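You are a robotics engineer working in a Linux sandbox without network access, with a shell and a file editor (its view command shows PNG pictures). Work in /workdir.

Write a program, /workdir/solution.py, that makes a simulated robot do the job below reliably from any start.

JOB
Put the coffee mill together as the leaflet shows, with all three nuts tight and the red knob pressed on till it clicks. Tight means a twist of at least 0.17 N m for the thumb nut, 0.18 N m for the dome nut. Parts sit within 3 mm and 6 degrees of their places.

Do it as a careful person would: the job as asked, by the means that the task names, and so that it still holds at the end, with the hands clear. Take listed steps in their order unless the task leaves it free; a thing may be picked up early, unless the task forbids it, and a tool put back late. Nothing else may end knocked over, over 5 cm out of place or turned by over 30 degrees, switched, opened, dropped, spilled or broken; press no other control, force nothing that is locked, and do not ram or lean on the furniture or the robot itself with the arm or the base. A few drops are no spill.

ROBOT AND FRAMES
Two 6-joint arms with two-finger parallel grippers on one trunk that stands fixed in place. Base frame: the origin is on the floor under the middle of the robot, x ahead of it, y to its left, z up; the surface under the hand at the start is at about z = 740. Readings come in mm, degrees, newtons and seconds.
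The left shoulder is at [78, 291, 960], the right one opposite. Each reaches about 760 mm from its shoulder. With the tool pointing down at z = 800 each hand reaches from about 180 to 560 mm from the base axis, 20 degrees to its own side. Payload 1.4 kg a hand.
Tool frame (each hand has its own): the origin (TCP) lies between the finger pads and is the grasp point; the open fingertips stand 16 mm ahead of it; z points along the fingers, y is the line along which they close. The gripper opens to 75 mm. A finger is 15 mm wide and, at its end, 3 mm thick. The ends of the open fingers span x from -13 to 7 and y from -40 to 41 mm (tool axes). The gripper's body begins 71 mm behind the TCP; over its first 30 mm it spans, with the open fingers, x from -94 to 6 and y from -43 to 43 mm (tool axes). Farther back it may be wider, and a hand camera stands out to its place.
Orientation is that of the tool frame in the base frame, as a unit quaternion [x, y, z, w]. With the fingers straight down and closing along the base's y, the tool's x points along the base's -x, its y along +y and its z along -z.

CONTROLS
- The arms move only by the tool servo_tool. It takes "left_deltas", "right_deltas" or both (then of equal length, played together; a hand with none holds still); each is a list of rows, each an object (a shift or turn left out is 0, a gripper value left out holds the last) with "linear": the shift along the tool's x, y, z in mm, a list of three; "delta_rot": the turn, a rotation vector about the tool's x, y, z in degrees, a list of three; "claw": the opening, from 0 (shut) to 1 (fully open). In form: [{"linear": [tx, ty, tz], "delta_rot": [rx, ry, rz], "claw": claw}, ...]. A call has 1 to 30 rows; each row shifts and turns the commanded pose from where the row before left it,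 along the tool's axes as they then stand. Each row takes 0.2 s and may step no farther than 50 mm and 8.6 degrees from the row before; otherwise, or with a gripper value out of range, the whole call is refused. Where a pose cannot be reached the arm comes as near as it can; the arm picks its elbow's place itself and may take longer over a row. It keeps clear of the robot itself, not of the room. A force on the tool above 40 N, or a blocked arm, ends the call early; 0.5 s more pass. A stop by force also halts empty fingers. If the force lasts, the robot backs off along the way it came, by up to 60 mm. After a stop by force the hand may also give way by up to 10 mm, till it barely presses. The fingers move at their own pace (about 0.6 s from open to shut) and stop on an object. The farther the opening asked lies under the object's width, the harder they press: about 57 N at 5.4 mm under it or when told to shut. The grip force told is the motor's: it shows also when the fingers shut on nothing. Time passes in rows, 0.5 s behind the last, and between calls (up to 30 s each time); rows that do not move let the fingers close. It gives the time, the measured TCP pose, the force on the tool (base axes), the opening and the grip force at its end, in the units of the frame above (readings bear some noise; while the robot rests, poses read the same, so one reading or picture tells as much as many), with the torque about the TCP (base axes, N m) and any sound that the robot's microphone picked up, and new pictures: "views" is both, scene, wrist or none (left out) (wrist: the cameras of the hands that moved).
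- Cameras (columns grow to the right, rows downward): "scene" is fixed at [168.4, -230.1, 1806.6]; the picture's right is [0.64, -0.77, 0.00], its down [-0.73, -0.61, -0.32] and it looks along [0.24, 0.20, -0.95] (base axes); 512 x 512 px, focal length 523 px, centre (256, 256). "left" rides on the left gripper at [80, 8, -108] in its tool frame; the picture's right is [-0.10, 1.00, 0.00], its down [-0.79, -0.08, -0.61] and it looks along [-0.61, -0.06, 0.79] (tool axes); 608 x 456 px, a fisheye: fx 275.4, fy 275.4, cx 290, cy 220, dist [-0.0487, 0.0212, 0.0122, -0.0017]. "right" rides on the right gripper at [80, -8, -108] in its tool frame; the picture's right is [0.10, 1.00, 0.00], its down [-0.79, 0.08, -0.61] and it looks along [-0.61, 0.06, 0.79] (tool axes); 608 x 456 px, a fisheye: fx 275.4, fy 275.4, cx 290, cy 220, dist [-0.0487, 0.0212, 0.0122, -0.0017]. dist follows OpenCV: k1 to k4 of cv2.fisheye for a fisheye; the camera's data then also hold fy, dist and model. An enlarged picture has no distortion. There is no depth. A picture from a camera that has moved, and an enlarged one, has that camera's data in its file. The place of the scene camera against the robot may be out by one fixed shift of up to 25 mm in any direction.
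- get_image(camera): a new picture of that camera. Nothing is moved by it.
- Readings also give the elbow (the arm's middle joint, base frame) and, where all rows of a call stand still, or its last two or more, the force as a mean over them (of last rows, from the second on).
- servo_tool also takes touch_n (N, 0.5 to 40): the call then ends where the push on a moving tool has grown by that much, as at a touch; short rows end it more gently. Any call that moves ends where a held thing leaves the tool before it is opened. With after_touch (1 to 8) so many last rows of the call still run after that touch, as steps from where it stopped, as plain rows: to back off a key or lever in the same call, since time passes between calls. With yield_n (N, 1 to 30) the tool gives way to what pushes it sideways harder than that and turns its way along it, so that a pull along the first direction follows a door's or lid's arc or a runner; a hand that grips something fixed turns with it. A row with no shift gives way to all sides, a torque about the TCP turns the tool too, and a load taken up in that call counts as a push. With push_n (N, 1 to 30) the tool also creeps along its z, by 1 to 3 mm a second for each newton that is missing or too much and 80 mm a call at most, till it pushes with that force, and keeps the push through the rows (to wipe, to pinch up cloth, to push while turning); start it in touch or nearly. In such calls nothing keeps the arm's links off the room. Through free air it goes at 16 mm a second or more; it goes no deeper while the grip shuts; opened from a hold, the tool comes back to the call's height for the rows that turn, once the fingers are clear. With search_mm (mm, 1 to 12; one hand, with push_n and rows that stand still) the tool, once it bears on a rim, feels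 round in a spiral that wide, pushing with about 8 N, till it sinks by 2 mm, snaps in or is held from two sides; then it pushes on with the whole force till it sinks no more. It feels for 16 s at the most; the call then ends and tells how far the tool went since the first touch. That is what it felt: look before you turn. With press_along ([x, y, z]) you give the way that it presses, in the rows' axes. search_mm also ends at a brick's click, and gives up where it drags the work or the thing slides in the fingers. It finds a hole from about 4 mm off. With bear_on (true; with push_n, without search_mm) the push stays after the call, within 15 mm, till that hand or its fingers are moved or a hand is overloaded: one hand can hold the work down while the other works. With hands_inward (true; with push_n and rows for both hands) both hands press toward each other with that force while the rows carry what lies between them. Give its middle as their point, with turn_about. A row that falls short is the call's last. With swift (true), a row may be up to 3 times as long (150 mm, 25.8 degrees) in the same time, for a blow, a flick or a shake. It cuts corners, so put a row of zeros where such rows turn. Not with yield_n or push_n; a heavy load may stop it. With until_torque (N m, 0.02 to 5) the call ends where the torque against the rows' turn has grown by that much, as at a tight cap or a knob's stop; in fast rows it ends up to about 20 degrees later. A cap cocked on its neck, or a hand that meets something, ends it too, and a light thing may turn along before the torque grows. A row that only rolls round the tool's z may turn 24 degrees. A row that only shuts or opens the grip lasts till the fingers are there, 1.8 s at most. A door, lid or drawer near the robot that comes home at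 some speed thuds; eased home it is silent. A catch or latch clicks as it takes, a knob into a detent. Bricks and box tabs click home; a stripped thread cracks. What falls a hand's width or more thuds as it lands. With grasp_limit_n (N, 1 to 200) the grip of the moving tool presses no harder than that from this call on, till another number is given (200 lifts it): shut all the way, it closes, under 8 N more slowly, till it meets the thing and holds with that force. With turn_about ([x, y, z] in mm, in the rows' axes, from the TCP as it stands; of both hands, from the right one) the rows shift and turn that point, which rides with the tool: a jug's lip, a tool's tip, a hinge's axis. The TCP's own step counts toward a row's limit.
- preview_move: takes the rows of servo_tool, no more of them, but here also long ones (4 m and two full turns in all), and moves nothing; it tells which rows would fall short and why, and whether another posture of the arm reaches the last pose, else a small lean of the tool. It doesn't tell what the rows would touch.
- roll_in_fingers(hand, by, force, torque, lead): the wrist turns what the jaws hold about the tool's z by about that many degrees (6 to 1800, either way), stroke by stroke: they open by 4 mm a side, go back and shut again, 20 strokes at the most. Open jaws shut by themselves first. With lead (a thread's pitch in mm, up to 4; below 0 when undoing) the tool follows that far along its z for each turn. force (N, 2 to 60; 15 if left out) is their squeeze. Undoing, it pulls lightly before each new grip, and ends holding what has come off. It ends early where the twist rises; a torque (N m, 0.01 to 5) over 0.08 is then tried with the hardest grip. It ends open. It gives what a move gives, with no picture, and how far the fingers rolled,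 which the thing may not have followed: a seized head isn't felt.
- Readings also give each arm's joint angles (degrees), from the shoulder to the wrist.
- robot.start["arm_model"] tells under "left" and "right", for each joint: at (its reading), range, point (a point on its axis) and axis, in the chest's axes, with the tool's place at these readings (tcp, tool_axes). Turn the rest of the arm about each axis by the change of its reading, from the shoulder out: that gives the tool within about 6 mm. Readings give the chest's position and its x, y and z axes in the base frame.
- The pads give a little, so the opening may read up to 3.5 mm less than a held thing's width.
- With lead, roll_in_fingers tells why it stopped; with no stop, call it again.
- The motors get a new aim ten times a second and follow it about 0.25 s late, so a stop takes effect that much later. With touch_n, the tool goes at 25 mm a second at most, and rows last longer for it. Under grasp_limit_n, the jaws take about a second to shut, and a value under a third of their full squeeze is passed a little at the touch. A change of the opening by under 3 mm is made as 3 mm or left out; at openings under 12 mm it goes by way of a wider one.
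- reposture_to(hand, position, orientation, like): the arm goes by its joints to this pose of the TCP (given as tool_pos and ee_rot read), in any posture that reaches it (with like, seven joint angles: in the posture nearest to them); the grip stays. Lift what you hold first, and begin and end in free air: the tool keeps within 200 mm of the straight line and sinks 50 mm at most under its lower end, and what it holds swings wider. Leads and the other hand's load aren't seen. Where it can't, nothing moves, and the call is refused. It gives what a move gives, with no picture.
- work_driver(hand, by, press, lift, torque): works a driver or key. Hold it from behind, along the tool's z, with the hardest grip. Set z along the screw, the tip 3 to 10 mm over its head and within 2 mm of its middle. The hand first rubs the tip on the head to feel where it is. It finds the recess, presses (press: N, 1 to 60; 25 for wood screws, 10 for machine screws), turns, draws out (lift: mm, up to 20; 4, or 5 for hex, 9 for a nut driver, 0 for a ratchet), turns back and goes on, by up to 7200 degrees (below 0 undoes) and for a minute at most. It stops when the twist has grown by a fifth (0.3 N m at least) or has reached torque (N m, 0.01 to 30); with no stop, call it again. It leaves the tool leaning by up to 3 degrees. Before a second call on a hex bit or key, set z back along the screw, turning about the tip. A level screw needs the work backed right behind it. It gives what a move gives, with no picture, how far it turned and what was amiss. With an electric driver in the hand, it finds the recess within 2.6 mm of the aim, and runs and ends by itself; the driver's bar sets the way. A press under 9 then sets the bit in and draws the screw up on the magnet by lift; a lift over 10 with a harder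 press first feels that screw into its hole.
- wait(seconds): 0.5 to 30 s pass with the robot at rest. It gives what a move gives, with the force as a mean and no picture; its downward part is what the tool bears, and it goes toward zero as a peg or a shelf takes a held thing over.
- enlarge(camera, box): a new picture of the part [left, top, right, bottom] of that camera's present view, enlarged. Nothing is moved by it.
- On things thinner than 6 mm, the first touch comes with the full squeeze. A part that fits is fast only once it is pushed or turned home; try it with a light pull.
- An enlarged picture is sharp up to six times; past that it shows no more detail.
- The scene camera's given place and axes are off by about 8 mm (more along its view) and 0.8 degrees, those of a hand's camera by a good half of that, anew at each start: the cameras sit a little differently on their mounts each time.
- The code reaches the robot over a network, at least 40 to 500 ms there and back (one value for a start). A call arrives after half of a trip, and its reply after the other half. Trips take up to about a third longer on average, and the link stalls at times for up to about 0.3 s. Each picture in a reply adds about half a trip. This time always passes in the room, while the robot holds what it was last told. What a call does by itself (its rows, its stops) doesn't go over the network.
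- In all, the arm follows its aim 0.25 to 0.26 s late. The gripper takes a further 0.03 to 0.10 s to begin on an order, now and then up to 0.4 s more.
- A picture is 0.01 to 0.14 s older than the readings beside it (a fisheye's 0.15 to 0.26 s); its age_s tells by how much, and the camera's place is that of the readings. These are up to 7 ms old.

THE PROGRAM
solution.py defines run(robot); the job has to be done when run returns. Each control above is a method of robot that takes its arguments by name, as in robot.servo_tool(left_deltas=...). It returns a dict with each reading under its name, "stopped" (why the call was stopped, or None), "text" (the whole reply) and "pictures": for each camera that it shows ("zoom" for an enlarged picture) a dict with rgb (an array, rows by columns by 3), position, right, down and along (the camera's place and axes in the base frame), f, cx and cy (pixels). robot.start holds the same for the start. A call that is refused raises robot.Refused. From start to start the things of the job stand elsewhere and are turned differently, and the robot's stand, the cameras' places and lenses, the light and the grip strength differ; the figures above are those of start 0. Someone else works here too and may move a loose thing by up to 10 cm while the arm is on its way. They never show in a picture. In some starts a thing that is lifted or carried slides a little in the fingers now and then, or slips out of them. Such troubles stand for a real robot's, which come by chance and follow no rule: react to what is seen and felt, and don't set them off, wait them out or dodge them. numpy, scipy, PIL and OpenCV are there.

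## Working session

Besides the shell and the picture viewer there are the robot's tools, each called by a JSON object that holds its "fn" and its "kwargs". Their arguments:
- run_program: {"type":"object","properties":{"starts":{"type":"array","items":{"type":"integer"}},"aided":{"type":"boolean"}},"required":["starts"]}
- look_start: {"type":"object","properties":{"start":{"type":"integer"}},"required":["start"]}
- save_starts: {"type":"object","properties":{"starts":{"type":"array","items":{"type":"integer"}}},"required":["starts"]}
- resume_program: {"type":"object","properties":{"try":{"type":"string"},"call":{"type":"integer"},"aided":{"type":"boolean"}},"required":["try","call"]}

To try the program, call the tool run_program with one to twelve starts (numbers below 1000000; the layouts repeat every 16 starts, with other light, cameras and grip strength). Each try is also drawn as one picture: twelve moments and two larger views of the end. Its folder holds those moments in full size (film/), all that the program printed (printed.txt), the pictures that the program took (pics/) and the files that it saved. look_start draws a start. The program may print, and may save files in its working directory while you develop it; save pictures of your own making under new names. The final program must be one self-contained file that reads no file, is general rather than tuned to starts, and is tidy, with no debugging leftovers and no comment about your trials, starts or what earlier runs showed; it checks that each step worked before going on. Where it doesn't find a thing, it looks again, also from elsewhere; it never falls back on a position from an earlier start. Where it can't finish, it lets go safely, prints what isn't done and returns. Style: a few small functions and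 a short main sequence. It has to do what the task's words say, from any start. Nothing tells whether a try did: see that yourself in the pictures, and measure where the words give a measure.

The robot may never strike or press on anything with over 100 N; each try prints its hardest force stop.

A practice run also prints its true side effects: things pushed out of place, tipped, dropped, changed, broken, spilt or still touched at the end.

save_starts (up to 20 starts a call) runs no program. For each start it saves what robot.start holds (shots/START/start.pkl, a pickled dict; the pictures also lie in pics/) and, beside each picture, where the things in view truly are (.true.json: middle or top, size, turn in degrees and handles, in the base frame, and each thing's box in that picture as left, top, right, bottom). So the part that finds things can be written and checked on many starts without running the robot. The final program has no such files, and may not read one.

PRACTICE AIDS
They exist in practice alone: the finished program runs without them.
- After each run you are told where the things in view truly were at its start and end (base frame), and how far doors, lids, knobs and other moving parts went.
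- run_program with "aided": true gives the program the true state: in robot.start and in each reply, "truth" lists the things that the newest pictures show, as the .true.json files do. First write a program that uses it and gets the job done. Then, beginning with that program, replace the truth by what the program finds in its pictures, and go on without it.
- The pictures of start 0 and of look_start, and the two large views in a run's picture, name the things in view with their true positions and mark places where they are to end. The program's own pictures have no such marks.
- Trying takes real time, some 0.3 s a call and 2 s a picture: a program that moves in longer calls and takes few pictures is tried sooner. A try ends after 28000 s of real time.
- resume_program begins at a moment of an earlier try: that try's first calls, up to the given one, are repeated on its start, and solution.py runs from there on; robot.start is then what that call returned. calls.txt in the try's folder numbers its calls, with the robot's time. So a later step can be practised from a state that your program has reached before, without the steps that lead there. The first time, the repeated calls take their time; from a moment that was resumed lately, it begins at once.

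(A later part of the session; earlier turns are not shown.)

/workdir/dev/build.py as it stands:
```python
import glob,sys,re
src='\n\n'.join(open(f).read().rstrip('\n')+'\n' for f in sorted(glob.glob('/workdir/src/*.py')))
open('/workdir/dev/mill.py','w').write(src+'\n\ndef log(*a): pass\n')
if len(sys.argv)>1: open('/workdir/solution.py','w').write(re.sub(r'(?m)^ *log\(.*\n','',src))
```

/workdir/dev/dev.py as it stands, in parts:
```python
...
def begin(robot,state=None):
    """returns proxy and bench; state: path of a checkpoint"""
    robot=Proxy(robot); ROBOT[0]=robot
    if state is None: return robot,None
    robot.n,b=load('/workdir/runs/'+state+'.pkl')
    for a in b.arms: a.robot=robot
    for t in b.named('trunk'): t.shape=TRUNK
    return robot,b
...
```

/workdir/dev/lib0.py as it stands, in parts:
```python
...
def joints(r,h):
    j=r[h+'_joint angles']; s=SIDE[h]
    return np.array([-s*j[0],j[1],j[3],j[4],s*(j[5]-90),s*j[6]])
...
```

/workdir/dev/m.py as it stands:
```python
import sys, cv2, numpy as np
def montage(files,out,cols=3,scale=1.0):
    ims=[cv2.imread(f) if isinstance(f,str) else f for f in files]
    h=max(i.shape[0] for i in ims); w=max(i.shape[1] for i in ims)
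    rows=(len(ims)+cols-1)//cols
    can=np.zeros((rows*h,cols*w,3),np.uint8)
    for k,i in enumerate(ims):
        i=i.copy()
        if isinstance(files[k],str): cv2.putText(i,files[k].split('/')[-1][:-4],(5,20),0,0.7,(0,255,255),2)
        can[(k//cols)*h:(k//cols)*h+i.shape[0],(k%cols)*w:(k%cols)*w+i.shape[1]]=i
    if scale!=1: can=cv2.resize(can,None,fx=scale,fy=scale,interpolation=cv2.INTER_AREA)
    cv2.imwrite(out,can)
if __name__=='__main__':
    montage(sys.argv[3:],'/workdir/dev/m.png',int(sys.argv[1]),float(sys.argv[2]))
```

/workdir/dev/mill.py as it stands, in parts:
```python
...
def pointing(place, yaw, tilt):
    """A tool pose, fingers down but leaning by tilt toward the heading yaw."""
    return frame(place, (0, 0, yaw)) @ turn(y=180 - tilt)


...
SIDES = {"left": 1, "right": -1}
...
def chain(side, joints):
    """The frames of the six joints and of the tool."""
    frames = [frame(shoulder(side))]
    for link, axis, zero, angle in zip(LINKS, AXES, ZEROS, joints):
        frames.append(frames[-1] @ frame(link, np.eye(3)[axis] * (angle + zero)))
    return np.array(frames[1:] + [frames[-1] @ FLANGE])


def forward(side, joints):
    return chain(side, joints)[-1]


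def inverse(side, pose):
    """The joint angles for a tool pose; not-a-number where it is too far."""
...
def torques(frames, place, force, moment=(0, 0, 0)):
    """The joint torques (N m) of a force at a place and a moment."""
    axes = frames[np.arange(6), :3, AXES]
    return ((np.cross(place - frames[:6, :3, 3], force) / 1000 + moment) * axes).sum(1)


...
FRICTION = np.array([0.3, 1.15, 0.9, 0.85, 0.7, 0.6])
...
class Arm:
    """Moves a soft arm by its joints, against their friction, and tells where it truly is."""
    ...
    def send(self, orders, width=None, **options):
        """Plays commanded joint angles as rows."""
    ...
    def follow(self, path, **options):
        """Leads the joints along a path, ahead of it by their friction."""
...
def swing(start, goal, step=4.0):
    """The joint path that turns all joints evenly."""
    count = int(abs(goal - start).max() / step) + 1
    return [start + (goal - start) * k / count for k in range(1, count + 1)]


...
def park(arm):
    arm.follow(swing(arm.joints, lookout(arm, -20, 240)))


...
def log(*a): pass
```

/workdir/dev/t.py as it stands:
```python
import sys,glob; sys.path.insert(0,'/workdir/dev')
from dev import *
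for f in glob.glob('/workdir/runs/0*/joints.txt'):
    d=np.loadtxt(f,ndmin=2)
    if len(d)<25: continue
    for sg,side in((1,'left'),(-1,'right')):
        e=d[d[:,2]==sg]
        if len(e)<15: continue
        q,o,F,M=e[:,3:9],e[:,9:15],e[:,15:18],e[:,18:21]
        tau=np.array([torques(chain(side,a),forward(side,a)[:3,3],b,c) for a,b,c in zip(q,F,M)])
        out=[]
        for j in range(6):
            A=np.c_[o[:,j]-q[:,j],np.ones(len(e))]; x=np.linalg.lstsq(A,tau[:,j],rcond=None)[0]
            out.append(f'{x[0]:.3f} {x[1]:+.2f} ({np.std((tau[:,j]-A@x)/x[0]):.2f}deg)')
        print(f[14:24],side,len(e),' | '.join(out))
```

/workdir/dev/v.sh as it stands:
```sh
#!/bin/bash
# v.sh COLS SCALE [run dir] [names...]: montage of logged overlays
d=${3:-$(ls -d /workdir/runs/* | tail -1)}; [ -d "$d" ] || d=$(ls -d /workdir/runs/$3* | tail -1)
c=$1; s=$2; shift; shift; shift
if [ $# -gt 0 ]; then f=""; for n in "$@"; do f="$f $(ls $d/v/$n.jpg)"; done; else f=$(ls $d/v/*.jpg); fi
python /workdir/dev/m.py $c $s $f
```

```bash
cd /workdir; grep -v "mill case" runs/024_start6/printed.txt | cut -c1-150 | head -75; python dev/t.py
```

```text
layout 6 offset [-9.97  2.23]
== checkpoint s0 54
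[54] plan spindle ('right', 0)
[58] locate spindle #1 found 0.87 moved [ 3.5 -1.7  0.1  0.1 -0.3 -0.5] at [ 497.1 -228.1  740.1] lean 0.3
[63] locate spindle #2 found 0.90 moved [ 0.4 -0.8  0.7  0.3  0.1  0.8] at [ 497.6 -228.4  740.8] lean 0.4
[66] shut spindle 8.8 [ 0.47 -0.39  0.58  0.02 -0.38 -0.09]
[69] held spindle #3 found 0.89 moved [-0.1  0.3 -0.  -0.   0.   0.3] at [ 490.  -229.   753.8] lean 1.8
[73] held spindle #5 found 0.85 moved [-0.   0.2  0.1 -0.  -0.1 -0.6] at [320.5  90.1 837.3] lean 0.8
[73] aim [ 1.05 -2.09  2.2  -1.09 -0.69 -0.64]
[83] held spindle #7 found 0.84 moved [ 0.1 -0.1 -0.3  0.1  0.  -0.4] at [322.6  90.4 835.2] lean 1.3
[83] aim [ 0.35  1.43  0.04 -0.26 -1.52  4.25]
[87] held spindle #9 found 0.82 moved [-0. -0. -0.  0. -0.  0.] at [321.   91.2 834.8] lean 1.2
[87] aim [-0.33 -0.53 -0.25 -0.78 -1.39  5.05]
[89] held spindle #11 found 0.84 moved [-0.   0.   0.  -0.  -0.   0.1] at [321.1  91.2 834.8] lean 1.2
[89] aim [-0.33 -0.57 -0.35 -0.73 -1.51  5.24]
[91] held spindle #13 found 0.82 moved [ 0.1 -0.2 -0.3  0.1  0.  -0.3] at [320.9  91.2 834.4] lean 1.2
[91] aim [-0.28 -0.63 -0.63 -0.63 -1.54  4.96]
[93] held spindle #15 found 0.82 moved [ 0.  -0.2 -0.2  0.1  0.  -0.2] at [320.9  91.3 834.3] lean 1.2
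[93] aim [-0.25 -0.68 -0.83 -0.57 -1.51  4.79]
[95] held spindle #17 found 0.81 moved [ 0.  -0.1 -0.2  0.1  0.  -0.2] at [320.9  91.4 834.1] lean 1.1
[95] aim [-0.26 -0.63  2.46 -0.46 -1.48  4.63]
[109] held spindle #19 found 0.83 moved [-0.   0.1  0.1  0.   0.  -0.1] at [321.3  91.1 832. ] lean 1.6
[109] aim [ 0.18 -0.09 -0.01 -0.44 -1.99  5.82]
[123] held spindle #21 found 0.80 moved [-0.   0.   0.  -0.   0.  -0.1] at [321.3  91.3 831.7] lean 1.4
[123] aim [ 0.04  0.75 -0.16 -0.33 -1.82  5.17]
[137] held spindle #23 found 0.81 moved [ 0. -0. -0.  0.  0. -0.] at [319.8  90.2 831.7] lean 1.9
[137] aim [ 1.46 -0.88 -0.27 -0.73 -2.28  6.58]
[151] held spindle #25 found 0.83 moved [ 0.   0.   0.  -0.  -0.1 -0.1] at [320.7  90.1 832. ] lean 1.7
[151] aim [ 1.42  0.94  0.23 -0.57 -1.76  4.83]
[165] held spindle #27 found 0.83 moved [ 0.  -0.1 -0.1  0.   0.   0.2] at [319.9  91.9 831.6] lean 1.9
[165] aim [-0.06 -0.65 -0.09 -0.9  -2.03  9.1 ]
[178] lower [-0.38  0.07  1.98 -0.2   0.21 -1.04] [6.1, 10.0, 1.3] 8.8
[182] mounted spindle #29 found 0.85 moved [ 0.1 -0.   0.8  0.1 -0.1  0.4] at [320.   92.4 818.7] lean 0.3 [-0.11  0.13 78.77 -0.08  0.08 -0.68]
== checkpoint s1 183
[183] plan ring burr ('left', -16)
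[187] locate ring burr #30 found 0.86 moved [-0.8  1.8 -0.2 -0.   0.5  0. ] at [399.9 -57.  739.8] lean 0.5
[197] locate ring burr #31 found 0.86 moved [ 0.6 -1.3 -0.2 -0.   0.2 -0.1] at [398.5 -57.5 739.6] lean 0.7
[201] shut ring burr 40.9 [-0.09  1.38  1.11 -0.2   0.07 -0.03]
[204] held ring burr #32 found 0.77 moved [-1.3 -0.8 -0.1 -0.1  0.2 -0.1] at [394.3 -51.6 754.7] lean 2.2
[208] held ring burr #34 found 0.82 moved [-0.2 -0.1  0.3 -0.1 -0.7  0.8] at [318.7  91.8 945.7] lean 0.1
[208] aim [-1.83  2.19  7.01  0.71  0.01  1.08]
[212] held ring burr #36 found 0.82 moved [ 0.  -0.  -0.  -0.1 -0.2  0.1] at [321.4  92.7 941.5] lean 0.9
[212] aim [ 0.44 -0.14  2.89  1.47 -0.66  0.46]
[218] held ring burr #38 found 0.82 moved [-0.   0.  -0.  -0.   0.1  0. ] at [320.5  91.8 939.5] lean 1.1
[218] aim [-0.56  0.32  1.13  2.06 -0.42  0.34]
[220] held ring burr #40 found 0.82 moved [ 0.   0.  -0.2 -0.  -0.  -0. ] at [320.5  91.9 939.3] lean 1.1
[220] aim [-0.61  0.32  1.18  2.09 -0.35  0.33]
[222] held ring burr #42 found 0.82 moved [ 0. -0.  0.  0. -0. -0.] at [320.5  91.9 939.4] lean 1.2
[222] aim [-0.63  0.31  1.22  2.13 -0.37  0.31]
[224] held ring burr #44 found 0.81 moved [ 0.  0.  0.  0. -0. -0.] at [320.5  91.9 939.4] lean 1.2
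[224] aim [-0.66  0.3   1.28  2.15 -0.38  0.26]
[226] held ring burr #46 found 0.81 moved [ 0. -0. -0. -0. -0.  0.] at [320.5  91.8 939.6] lean 1.2
[226] aim [-0.65  0.24  4.81  2.13 -0.4   0.25]
[240] held ring burr #48 found 0.82 moved [-0.  -0.   0.1 -0.   0.   0.1] at [321.   92.4 935.7] lean 1.9
[240] aim [-0.29  0.1   0.6   2.5  -0.98  0.29]
[254] held ring burr #50 found 0.83 moved [ 0.   0.  -0.1  0.   0.  -0. ] at [321.3  92.4 935.5] lean 1.7
[254] aim [-0.16  0.16  0.79  2.38 -0.89  0.67]
[268] held ring burr #52 found 0.82 moved [ 0.  -0.   0.1  0.1 -0.3 -0.1] at [321.4  92.5 935.9] lean 2.0
[268] aim [-0.26 -0.03  0.9   2.52 -1.22  0.2 ]
[282] held ring burr #54 found 0.83 moved [ 0. -0. -0.  0. -0.  0.] at [321.3  92.7 935.8] lean 2.0
[282] aim [-0.18  0.19  0.81  2.52 -1.21  0.42]
[296] held ring burr #56 found 0.83 moved [-0.1 -0.   0.1 -0.   0.2  0.1] at [321.4  92.6 936.2] lean 2.0
[296] aim [ 0.06 -0.    0.96  2.54 -1.15  0.41]
[310] held ring burr #58 found 0.83 moved [-0.   0.  -0.2 -0.1  0.2  0.1] at [321.6  92.4 936.1] lean 1.8
[310] aim [ 0.28 -2.03 90.53  2.33 -0.96  0.8 ]
[324] held ring burr #60 found 0.86 moved [-0.   0.1  0.2  0.5  0.8 -1. ] at [321.6  91.7 847.6] lean 11.0
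[324] aim [-2.46 -1.6   1.72  9.66 -6.06  2.51]
[338] held ring burr #62 found 0.87 moved [-0.1  0.1 -0.2  0.1  0.3 -0.3] at [320.8  94.  848.1] lean 10.2
[338] aim [-0.13 -0.3   2.19  8.9  -5.6   2.18]
[352] held ring burr #64 found 0.88 moved [-0.  -0.  -0.2 -0.1 -0.1  0.2] at [320.9  93.9 847.5] lean 9.9
[352] aim [-0.28 -0.81  1.62  8.52 -5.6   2.81]
[366] held ring burr #66 found 0.87 moved [-0.   0.   0.  -0.   0.1  0.1] at [321.   93.1 847.1] lean 9.9
[366] aim [-0.97 -0.81  1.48  8.57 -5.4   2.81]
[380] held ring burr #68 found 0.88 moved [-0.   0.  -0.  -0.   0.1 -0.1] at [320.6  93.6 847.8] lean 9.8
[380] aim [ 0.28 -0.89  2.25  8.41 -5.3   3.07]
024_start6 left 290 -0.060 +0.02 (4.90deg) | 0.026 +0.39 (17.59deg) | -0.123 +0.42 (6.29deg) | 0.222 +0.10 (2.31deg) | 0.003 -0.10 (33.74deg) | 0.003 +0.02 (42.06deg)
024_start6 right 132 -0.028 +0.02 (10.47deg) | 0.191 +0.58 (4.14deg) | -1.821 +0.34 (0.61deg) | 0.546 +0.19 (1.83deg) | -0.031 +0.05 (3.74deg) | -0.001 +0.00 (177.28deg)
```

```bash
cd /workdir; dev/v.sh 3 0.7 024 027 028 029 058 060 082
```

```text
(no output)
```

View /workdir/dev/m.png

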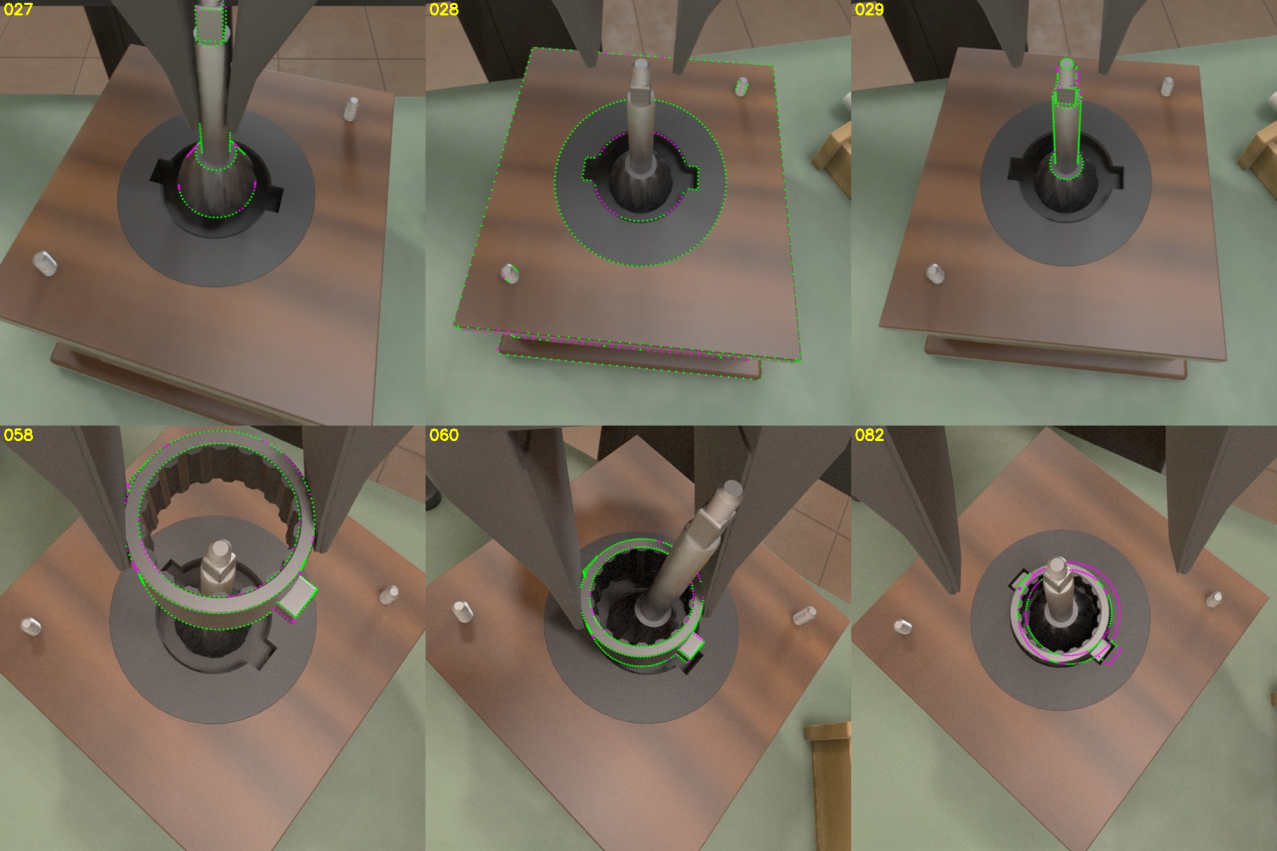

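```bash
cd /workdir; cat > dev/j.py <<'E'
import sys,glob; import numpy as np
np.set_printoptions(precision=2,suppress=True,linewidth=220,floatmode='fixed',sign=' ')
d=np.loadtxt(sorted(glob.glob('/workdir/runs/'+sys.argv[1]+'*/joints.txt'))[-1],ndmin=2)
for r in d:
    if int(sys.argv[2])<=r[0]<=int(sys.argv[3]): print(int(r[0]),'%.0f'%r[1],'LR'[int(r[2]<0)],r[3:9],'lead',r[9:15]-r[3:9],'F',np.round(r[15:18],1),'M',r[18:21],r[21])
E
python dev/j.py 024 306 335
```

```text
306 490 L [-53.18  10.71  99.71  67.08  13.17 -94.36] lead [-0.03  0.04 -0.15 -0.03  0.38 -0.15] F [-1.00  2.80 -1.60] M [-0.04 -0.04 -0.01] 40.9
307 492 L [-53.05  10.57  99.87  66.87  13.12 -94.87] lead [-0.15  0.18 -0.32  0.17  0.43  0.31] F [-1.30  2.70 -1.40] M [-0.05 -0.03  0.00] 40.9
308 493 L [-53.15  10.73  99.68  67.07  13.17 -94.39] lead [ 0.07 -0.12  0.04 -0.23  0.32  0.11] F [-0.90  2.90 -1.70] M [-0.06 -0.03 -0.03] 40.9
309 494 L [-53.15  10.73  99.66  67.10  13.17 -94.39] lead [-0.03  0.04 -0.13 -0.06  0.38  0.05] F [-0.90  1.70 -0.70] M [-0.06  0.04  0.00] 40.9
311 497 L [-53.16  27.12  99.61  64.35  12.57 -90.91] lead [-0.02 -0.16 -0.10  0.56  0.35  0.32] F [-2.10  1.90 -1.90] M [-0.04 -0.04 -0.03] 40.9
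312 498 L [-53.15  26.97  99.75  62.56  12.62 -91.55] lead [-0.04 -0.19 -0.29 -0.23  0.32  0.21] F [-1.80  3.50 -2.50] M [-0.01  0.01 -0.04] 40.9
313 500 L [-53.21  27.12  99.53  62.27  12.70 -91.27] lead [ 0.04 -0.40  0.06 -0.08  0.29 -0.16] F [-0.70 -0.10 -1.20] M [ 0.01  0.00  0.01] 40.9
314 501 L [-53.19  26.71  99.81  62.09  12.60 -92.42] lead [-0.04 -0.48  0.06  0.17  0.47 -0.03] F [ 3.00 -3.20 -0.80] M [ 0.00 -0.01  0.04] 40.9
315 502 L [-53.13  26.33  99.75  62.15  12.61 -92.53] lead [-0.09 -0.28  0.32 -0.08  0.37  0.20] F [ 2.40 -3.80 -0.80] M [ 0.01 -0.01 -0.05] 40.9
316 504 L [-53.12  26.41  99.95  62.26  12.59 -92.28] lead [-0.04 -0.29  0.17 -0.11  0.39 -0.02] F [-1.10  1.20 -1.50] M [-0.05 -0.02 -0.01] 40.9
317 505 L [-53.17  26.76 100.08  61.82  12.65 -91.59] lead [ 0.03 -0.26 -0.11  0.15  0.31  0.25] F [-1.20  0.60 -1.40] M [-0.04  0.01 -0.04] 40.9
318 507 L [-53.21  26.10 100.51  61.85  12.67 -92.42] lead [ 0.01 -0.29 -0.04 -0.01  0.35 -0.12] F [ 0.60 -1.00 -0.70] M [ 0.02  0.00  0.03] 40.9
319 508 L [-53.16  26.09 100.52  61.20  12.60 -91.74] lead [-0.08 -0.22  0.00  0.26  0.44  0.24] F [-1.00  0.70 -2.00] M [-0.04 -0.03  0.01] 40.9
320 509 L [-53.15  26.05 100.68  61.19  12.64 -91.69] lead [-0.03 -0.58  0.24  0.07  0.32  0.05] F [ 1.90 -2.80 -0.70] M [ 0.01  0.01  0.04] 40.9
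321 511 L [-53.16  25.97 101.19  61.17  12.63 -92.52] lead [-0.02 -0.24 -0.30  0.09  0.39  0.31] F [-0.30  0.50 -1.70] M [ 0.01  0.02  0.00] 40.9
322 512 L [-53.13  25.68 101.16  60.70  12.64 -91.80] lead [-0.05 -0.31  0.02  0.06  0.36  0.25] F [ 1.20 -1.20 -2.30] M [ 0.01  0.01 -0.02] 40.9
323 513 L [-53.12  25.67 101.19  60.67  12.64 -91.81] lead [-0.04 -0.31 -0.06  0.10  0.37  0.17] F [ 1.20 -2.40 -1.00] M [ 0.04 -0.01  0.02] 40.9
325 515 L [-53.12  25.07 101.87  60.71  13.04 -91.73] lead [-0.02 -0.22 -0.10  0.02  0.37  0.08] F [ 1.00 -0.60 -0.70] M [ 0.03  0.02  0.00] 40.9
326 517 L [-53.16  25.52 101.90  60.21  13.04 -90.74] lead [ 0.01 -0.42 -0.06  0.12  0.37 -0.03] F [ 1.70 -3.00 -1.00] M [-0.01 -0.01  0.03] 40.9
327 518 L [-53.13  25.49 101.90  60.22  12.96 -91.14] lead [-0.06 -0.29 -0.04  0.07  0.45  0.12] F [ 0.10 -1.20 -1.20] M [ 0.00 -0.01  0.02] 40.9
328 520 L [-53.13  25.49 101.90  60.22  12.96 -91.14] lead [-0.03 -0.32 -0.04  0.08  0.37  0.11] F [ 0.30 -1.00 -1.70] M [-0.02 -0.02  0.01] 40.9
329 521 L [-53.12  25.47 101.92  60.21  12.96 -91.15] lead [-0.04 -0.30 -0.06  0.09  0.37  0.10] F [ 0.70 -0.80 -0.90] M [ 0.00  0.02  0.00] 40.9
330 522 L [-53.16  25.11 101.83  60.28  13.05 -91.05] lead [ 0.01 -0.16  0.05  0.01  0.28 -0.02] F [ 0.90 -0.50 -1.50] M [ 0.01  0.02  0.01] 40.9
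331 524 L [-53.14  25.09 102.29  60.28  12.95 -91.97] lead [-0.04 -0.28 -0.22  0.08  0.48  0.31] F [-1.90  2.80 -2.30] M [-0.08 -0.01 -0.01] 40.9
332 525 L [-53.17  25.02 102.39  59.56  13.09 -91.06] lead [ 0.01 -0.21 -0.17  0.30  0.23  0.18] F [-0.30  1.30 -1.80] M [-0.03  0.01 -0.01] 40.9
333 527 L [-53.08  24.36 102.58  59.53  13.05 -91.10] lead [-0.12 -0.13  0.05  0.14  0.41  0.19] F [-0.40 -0.70 -0.50] M [ 0.01 -0.02  0.01] 40.9
334 528 L [-53.12  24.43 102.65  59.71  13.00 -91.97] lead [ 0.02 -0.33  0.18 -0.05  0.42  0.01] F [ 0.60  0.20 -0.90] M [-0.02  0.03  0.02] 40.9
335 530 L [-53.14  24.64 102.68  59.62  13.01 -91.57] lead [-0.01 -0.19 -0.04  0.21  0.36  0.06] F [ 0.20  1.30 -1.70] M [-0.05  0.03 -0.02] 40.9
```

```bash
cd /workdir; ls -l --time-style=full-iso runs/024_start6/{solution.py,s0.pkl,s1.pkl,s2.pkl,film.png} | cut -c30-; cat > solution.py <<'E'
import sys; sys.path.insert(0,'/workdir/dev')
from dev import *
def run(robot):
    robot,_=begin(robot); arms=[Arm(robot,s) for s in SIDES]
    for a in arms: park(a)
    rng=np.random.default_rng(0)
    for a in arms:
        base=inverse(a.side,pointing((400,100*SIDES[a.side],900),-30*SIDES[a.side],10))
        a.follow(swing(a.joints,base))
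        for name,amps,hold in (('fast',np.linspace(2.0,0.6,12),1),('slow',np.linspace(1.6,0.6,10),2),('long',np.linspace(2.0,0.5,28),1),('big',np.linspace(3.5,0.6,14),1)):
            errs=[]
            for k in range(8):
                q=base+rng.normal(0,.4,6)
                a.send([q+FRICTION*amp*(-1)**i for i,amp in enumerate(amps) for _ in range(hold)]+[q])
                errs.append(a.joints-q)
            errs=np.array(errs); print(a.side,name,'mean',errs.mean(0),'sd',errs.std(0))
        park(a)
E
```

```text
400 1970-01-01 00:00:00.000000000 +0000 runs/024_start6/film.png
085 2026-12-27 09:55:32.994951423 +0000 runs/024_start6/s0.pkl
089 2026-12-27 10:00:15.572017803 +0000 runs/024_start6/s1.pkl
095 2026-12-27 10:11:00.647689924 +0000 runs/024_start6/s2.pkl
668 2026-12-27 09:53:12.584140576 +0000 runs/024_start6/solution.py
```

{"fn": "run_program", "kwargs": {"starts": [6]}}

```text
start 6: the program ran to its end; ended at 456 s after 86 calls; force stops 0; side effects: none; picture: runs/025_start6/film.png
truly, at the start (base frame, mm): mill case middle [330.0, 90.0, 796.0], turned -104.0 degrees; grounds drawer middle [328.0, 274.0, 763.0], turned -69.0 degrees; burr spindle middle [503.0, -231.0, 797.0], turned 32.0 degrees; ring burr middle [408.0, -60.0, 751.0], turned -93.0 degrees; copper hopper middle [472.0, 231.0, 763.0], turned -85.0 degrees; bearing bush middle [558.0, 168.0, 754.0], turned 85.0 degrees; hopper lid middle [504.0, 74.0, 747.0], turned 141.0 degrees; notched collar middle [471.0, -142.0, 744.0], turned 8.0 degrees; mill crank middle [284.0, -114.0, 753.0], turned -110.0 degrees; thumb nut middle [398.0, -168.0, 747.0], turned 122.0 degrees; thumb nut middle [467.0, -46.0, 747.0], turned 175.0 degrees; dome nut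 middle [531.0, -172.0, 749.0], turned 138.0 degrees; crank knob middle [426.0, -238.0, 753.0], turned -101.0 degrees; spindle rest middle [535.0, -78.0, 750.0], turned 90.0 degrees
truly, at the end (base frame, mm): mill case middle [330.0, 90.0, 796.0], turned -104.0 degrees; grounds drawer middle [328.0, 274.0, 763.0], turned -69.0 degrees; burr spindle middle [503.0, -231.0, 797.0], turned 32.0 degrees; ring burr middle [408.0, -60.0, 751.0], turned -93.0 degrees; copper hopper middle [472.0, 231.0, 763.0], turned -85.0 degrees; bearing bush middle [558.0, 168.0, 754.0], turned 85.0 degrees; hopper lid middle [504.0, 74.0, 747.0], turned 141.0 degrees; notched collar middle [471.0, -142.0, 744.0], turned 8.0 degrees; mill crank middle [284.0, -114.0, 753.0], turned -110.0 degrees; thumb nut middle [398.0, -168.0, 747.0], turned 122.0 degrees; thumb nut middle [467.0, -46.0, 747.0], turned 175.0 degrees; dome nut middle [531.0, -172.0, 749.0], turned 138.0 degrees; crank knob middle [426.0, -238.0, 753.0], turned -101.0 degrees; dark bar middle [252.0, 535.0, 748.0], turned -90.0 degrees; dark bar middle [302.0, 535.0, 748.0], turned -90.0 degrees; linen tray middle [485.0, 530.0, 763.0], turned -90.0 degrees
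left fast mean [-0.1   0.2  -0.04  0.03  0.02  0.08] sd [0.09 0.12 0.1  0.05 0.07 0.07]
left slow mean [-0.15  0.29  0.01  0.15  0.06  0.14] sd [0.08 0.11 0.14 0.11 0.05 0.06]
left long mean [-0.22  0.04  0.17  0.38  0.08  0.21] sd [0.07 0.18 0.34 0.23 0.14 0.1 ]
left big mean [-0.25  0.15 -0.23  0.39  0.06  0.24] sd [0.08 0.12 0.25 0.16 0.08 0.06]
right fast mean [-0.02  0.27  0.06  0.1   0.05 -0.07] sd [0.12 0.18 0.22 0.16 0.14 0.07]
right slow mean [-0.01  0.13  0.07  0.06 -0.05 -0.1 ] sd [0.11 0.15 0.18 0.16 0.06 0.07]
right long mean [-0.13  0.28  0.14  0.22 -0.02  0.05] sd [0.11 0.15 0.2  0.11 0.14 0.11]
right big mean [-0.11  0.37  0.02 -0.11 -0.03 -0.09] sd [0.05 0.12 0.25 0.14 0.08 0.06]
```

```bash
cd /workdir; ls -l --time-style=full-iso runs/014*/{solution.py,cal.pkl} runs/013*/solution.py runs/006*/{solution.py,log.pkl} runs/025*/{solution.py,joints.txt} runs/017*/{solution.py,*.pkl} | cut -c24-; tail -qn1 runs/014*/calls.txt runs/017*/calls.txt; ls -l --time-style=full-iso runs/024_start6/v/* | awk '{print substr($7,1,8)}' | tr '\n' ' '; nproc; uptime
```

```text
t 51605912 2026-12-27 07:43:35.138662032 +0000 runs/006_start0/log.pkl
t      867 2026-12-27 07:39:40.587075748 +0000 runs/006_start0/solution.py
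t 51598834 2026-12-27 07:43:59.026662905 +0000 runs/006_start1/log.pkl
t      867 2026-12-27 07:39:39.780104326 +0000 runs/006_start1/solution.py
t 51607988 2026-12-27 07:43:37.002662100 +0000 runs/006_start8/log.pkl
t      867 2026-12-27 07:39:41.454203026 +0000 runs/006_start8/solution.py
t      508 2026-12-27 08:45:09.599421640 +0000 runs/013_start0/solution.py
t      508 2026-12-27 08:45:08.197279314 +0000 runs/013_start12/solution.py
t      508 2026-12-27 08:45:08.776474049 +0000 runs/013_start14/solution.py
t 19416596 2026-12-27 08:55:57.038820725 +0000 runs/014_start12/cal.pkl
t      861 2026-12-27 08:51:25.784528748 +0000 runs/014_start12/solution.py
t 18647448 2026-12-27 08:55:35.642819943 +0000 runs/014_start15/cal.pkl
t      861 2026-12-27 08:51:26.984441116 +0000 runs/014_start15/solution.py
t 23853108 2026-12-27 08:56:08.398821140 +0000 runs/014_start5/cal.pkl
t      861 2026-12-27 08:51:27.139536197 +0000 runs/014_start5/solution.py
t 17014419 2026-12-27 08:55:57.286820734 +0000 runs/014_start7/cal.pkl
t      861 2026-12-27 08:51:26.788309418 +0000 runs/014_start7/solution.py
t  1748143 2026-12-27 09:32:23.201758785 +0000 runs/017_start2/s1.pkl
t      689 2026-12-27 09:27:59.434037026 +0000 runs/017_start2/solution.py
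t    12901 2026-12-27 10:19:00.649270844 +0000 runs/025_start6/joints.txt
t      860 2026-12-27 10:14:14.028167728 +0000 runs/025_start6/solution.py
126 185.0 s servo_tool
113 172.4 s servo_tool
130 191.6 s servo_tool
124 192.8 s servo_tool
129 263.3 s servo_tool
09:55:51 09:55:58 09:56:07 09:56:29 09:56:29 09:56:48 09:56:48 09:56:56 09:56:56 09:57:00 09:57:00 09:57:04 09:57:04 09:57:08 09:57:09 09:57:12 09:57:13 09:57:41 09:57:41 09:58:09 09:58:09 09:58:39 09:58:39 09:59:06 09:59:06 09:59:34 09:59:34 10:00:09 10:00:09 10:00:37 10:00:50 10:01:02 10:01:24 10:01:25 10:01:33 10:01:34 10:01:45 10:01:45 10:01:49 10:01:49 10:01:53 10:01:53 10:01:57 10:01:58 10:02:02 10:02:02 10:02:33 10:02:33 10:03:03 10:03:04 10:03:34 10:03:34 10:04:02 10:04:03 10:04:33 10:04:33 10:05:00 10:05:01 10:05:31 10:05:31 10:06:02 10:06:03 10:06:32 10:06:32 10:06:59 10:07:00 10:07:26 10:07:27 10:07:52 10:07:52 10:08:19 10:08:19 10:08:47 10:08:47 10:09:19 10:09:19 10:09:51 10:09:51 10:10:20 10:10:20 10:10:54 10:10:55 2
 10:19:30 up  2:57,  0 users,  load average: 0.00, 0.02, 0.00
```

```bash
cd /workdir
cat > dev/t.py <<'E'
import sys,glob; sys.path.insert(0,'/workdir/dev')
from dev import *
for f in glob.glob('/workdir/runs/0*/joints.txt'):
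    d=np.loadtxt(f,ndmin=2)
    if len(d)<25: continue
    for sg,side in((1,'left'),(-1,'right')):
        e=d[d[:,2]==sg]; e=e[abs(e[:,9:15]-e[:,3:9]).max(1)<3]
        if len(e)<15: continue
        q,o,F,M=e[:,3:9],e[:,9:15],e[:,15:18],e[:,18:21]
        tau=np.array([torques(chain(side,a),forward(side,a)[:3,3],b,c) for a,b,c in zip(q,F,M)])
        out=[]
        for j in range(6):
            A=np.c_[tau[:,j],np.ones(len(e))]; x=np.linalg.lstsq(A,o[:,j]-q[:,j],rcond=None)[0]
            out.append(f'{1/x[0]:.3f} {x[1]:+.2f} ({np.std(o[:,j]-q[:,j]-A@x):.2f}/{np.std(o[:,j]-q[:,j]):.2f})')
        print(f[14:24],side,len(e),' | '.join(out))
E
python dev/t.py
```

```text
025_start6 left 43 -17.505 +0.19 (0.14/0.14) | 7.931 -0.14 (0.25/0.26) | -5.800 -0.03 (0.34/0.37) | -6.282 -0.29 (0.24/0.25) | -4.216 -0.06 (0.17/0.18) | -1.400 -0.20 (0.14/0.14)
025_start6 right 43 -2.819 +0.02 (0.16/0.18) | 4.293 -0.26 (0.30/0.32) | -3.746 -0.10 (0.24/0.31) | -6.798 -0.11 (0.28/0.29) | 1.154 +0.01 (0.20/0.22) | -0.872 +0.05 (0.15/0.17)
024_start6 left 288 -10.392 -0.04 (0.11/0.11) | -107.271 -0.16 (0.35/0.35) | -3.997 +0.06 (0.24/0.31) | 5.703 +0.03 (0.23/0.25) | -2.210 +0.28 (0.26/0.27) | -6.673 +0.09 (0.21/0.21)
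024_start6 right 131 -12.279 -0.01 (0.12/0.12) | 11.523 -0.44 (0.60/0.61) | -5.048 +0.05 (0.37/0.46) | 6.238 -0.11 (0.33/0.37) | -5.850 -0.23 (0.33/0.33) | 6.378 +0.17 (0.45/0.45)
```

```bash
cd /workdir; cat dev/lay.py | head -40; python dev/lay.py; ls -t dev/*.png | head -2
```

```text
import json,glob,cv2,numpy as np
from m import montage
def things(s):
    d={}
    for f in glob.glob(f'/workdir/shots/{s}/pics/*.true.json'):
        for t in json.load(open(f))['things']: d[(t['name'],tuple(t['centre']))]=t
    return list(d.values())
if __name__=='__main__':
  ims=[]
  for s in range(16):
    k=.5; im=np.full((330,480,3),255,np.uint8)
    P=lambda x,y:(int(240-y*k),int(390-x*k))
    for y in(300,-300):
        for r in(410,465,600): cv2.circle(im,P(60,y),int(r*k),(225,225,225),1)
    names=set()
    for t in things(s):
        c=np.array(t['centre'][:2]); a=np.radians(t['yaw']); R=np.array([[np.cos(a),-np.sin(a)],[np.sin(a),np.cos(a)]]); w,h=np.array(t['size'][:2])/2
        q=np.array([P(*(c+R@[i*w,j*h])) for i,j in((1,1),(1,-1),(-1,-1),(-1,1))])
        cv2.polylines(im,[q],True,(0,0,0),1)
        if t['name'] in('mill case','grounds drawer'): cv2.arrowedLine(im,P(*c),P(*(c+R@[0,-h-(130 if 'case' in t['name'] else 0)])),(0,0,255),1,tipLength=.1)
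        cv2.putText(im,t['name'].split()[-1][:4] if 'nut' not in t['name'] and t['name']!='ring burr' else t['name'][:4],P(*c),0,.35,(200,0,0),1); names.add(t['name'])
    cv2.putText(im,str(s),(5,20),0,.7,(0,0,255),2); cv2.rectangle(im,(0,0),(479,329),(0,0,0)); ims.append(im)
    print(s,len(names),[n for n in names if n not in('mill case','grounds drawer','burr spindle','ring burr','copper hopper','bearing bush','hopper lid','notched collar','mill crank','thumb nut','dome nut','crank knob')])
  montage(ims,'m.png',4,1)
0 14 ['seal stand', 'dark bar']
1 14 ['spindle rest', 'dark bar']
2 15 ['spindle rest', 'dark bar', 'coffee mill leaflet']
3 14 ['spindle rest', 'dark bar']
4 15 ['spindle rest', 'dark bar', 'coffee mill leaflet']
5 15 ['spindle rest', 'dark bar', 'coffee mill leaflet']
6 13 ['spindle rest']
7 15 ['linen tray', 'spindle rest', 'coffee mill leaflet']
8 14 ['spindle rest', 'dark bar']
9 14 ['seal stand', 'dark bar']
10 14 ['spindle rest', 'dark bar']
11 14 ['spindle rest', 'coffee mill leaflet']
12 14 ['spindle rest', 'dark bar']
13 15 ['seal stand', 'scrap tray', 'spindle rest']
14 15 ['seal stand', 'spindle rest', 'coffee mill leaflet']
15 14 ['spindle rest', 'dark bar']
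dev/m.png
dev/sheet1.png
```

View /workdir/dev/m.png

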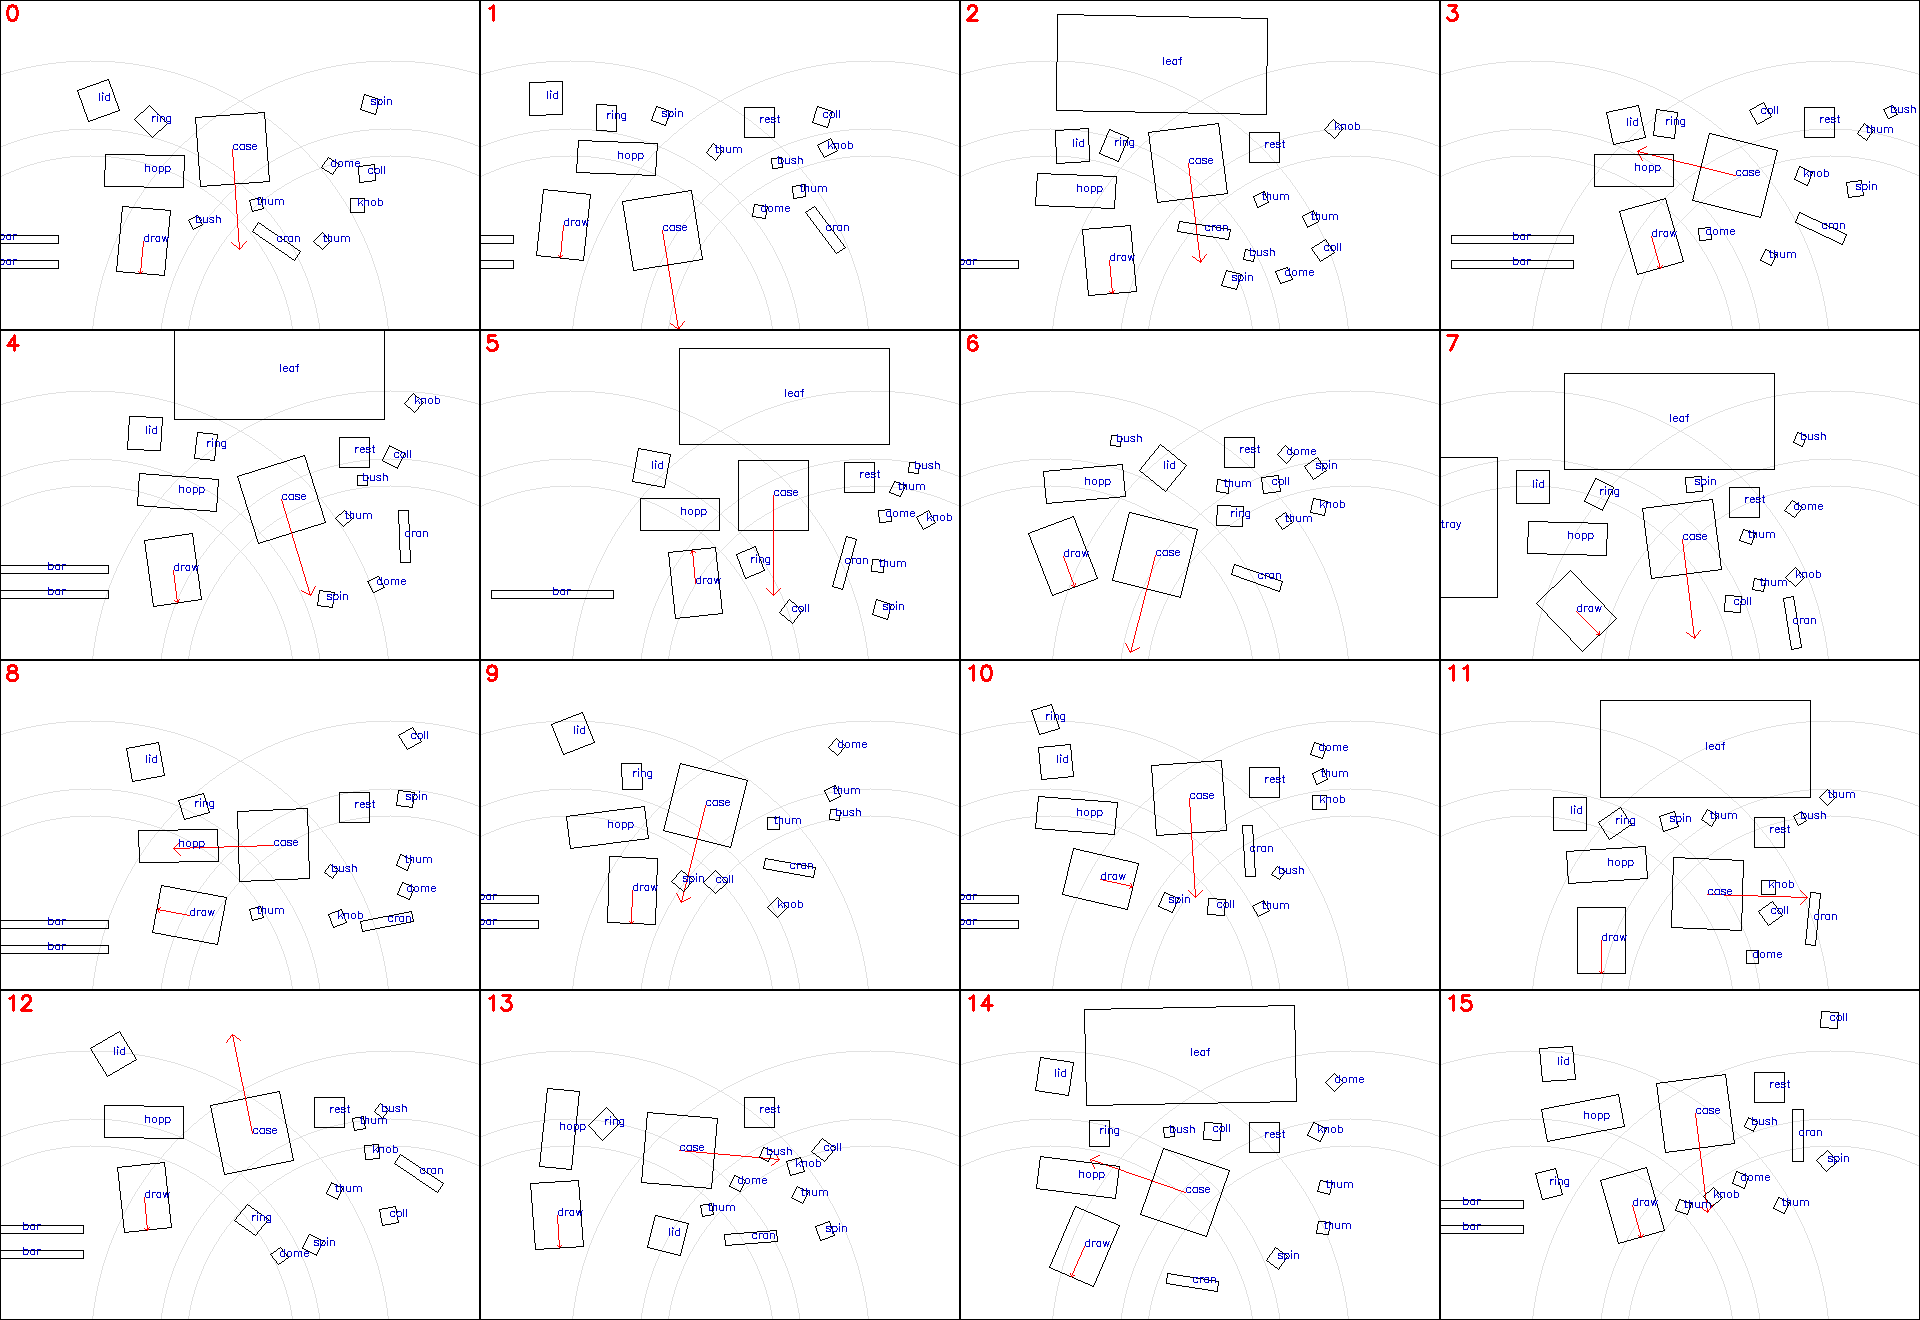

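```bash
cd /workdir; mv m.png dev/m.png
```

```text
(no output)
```

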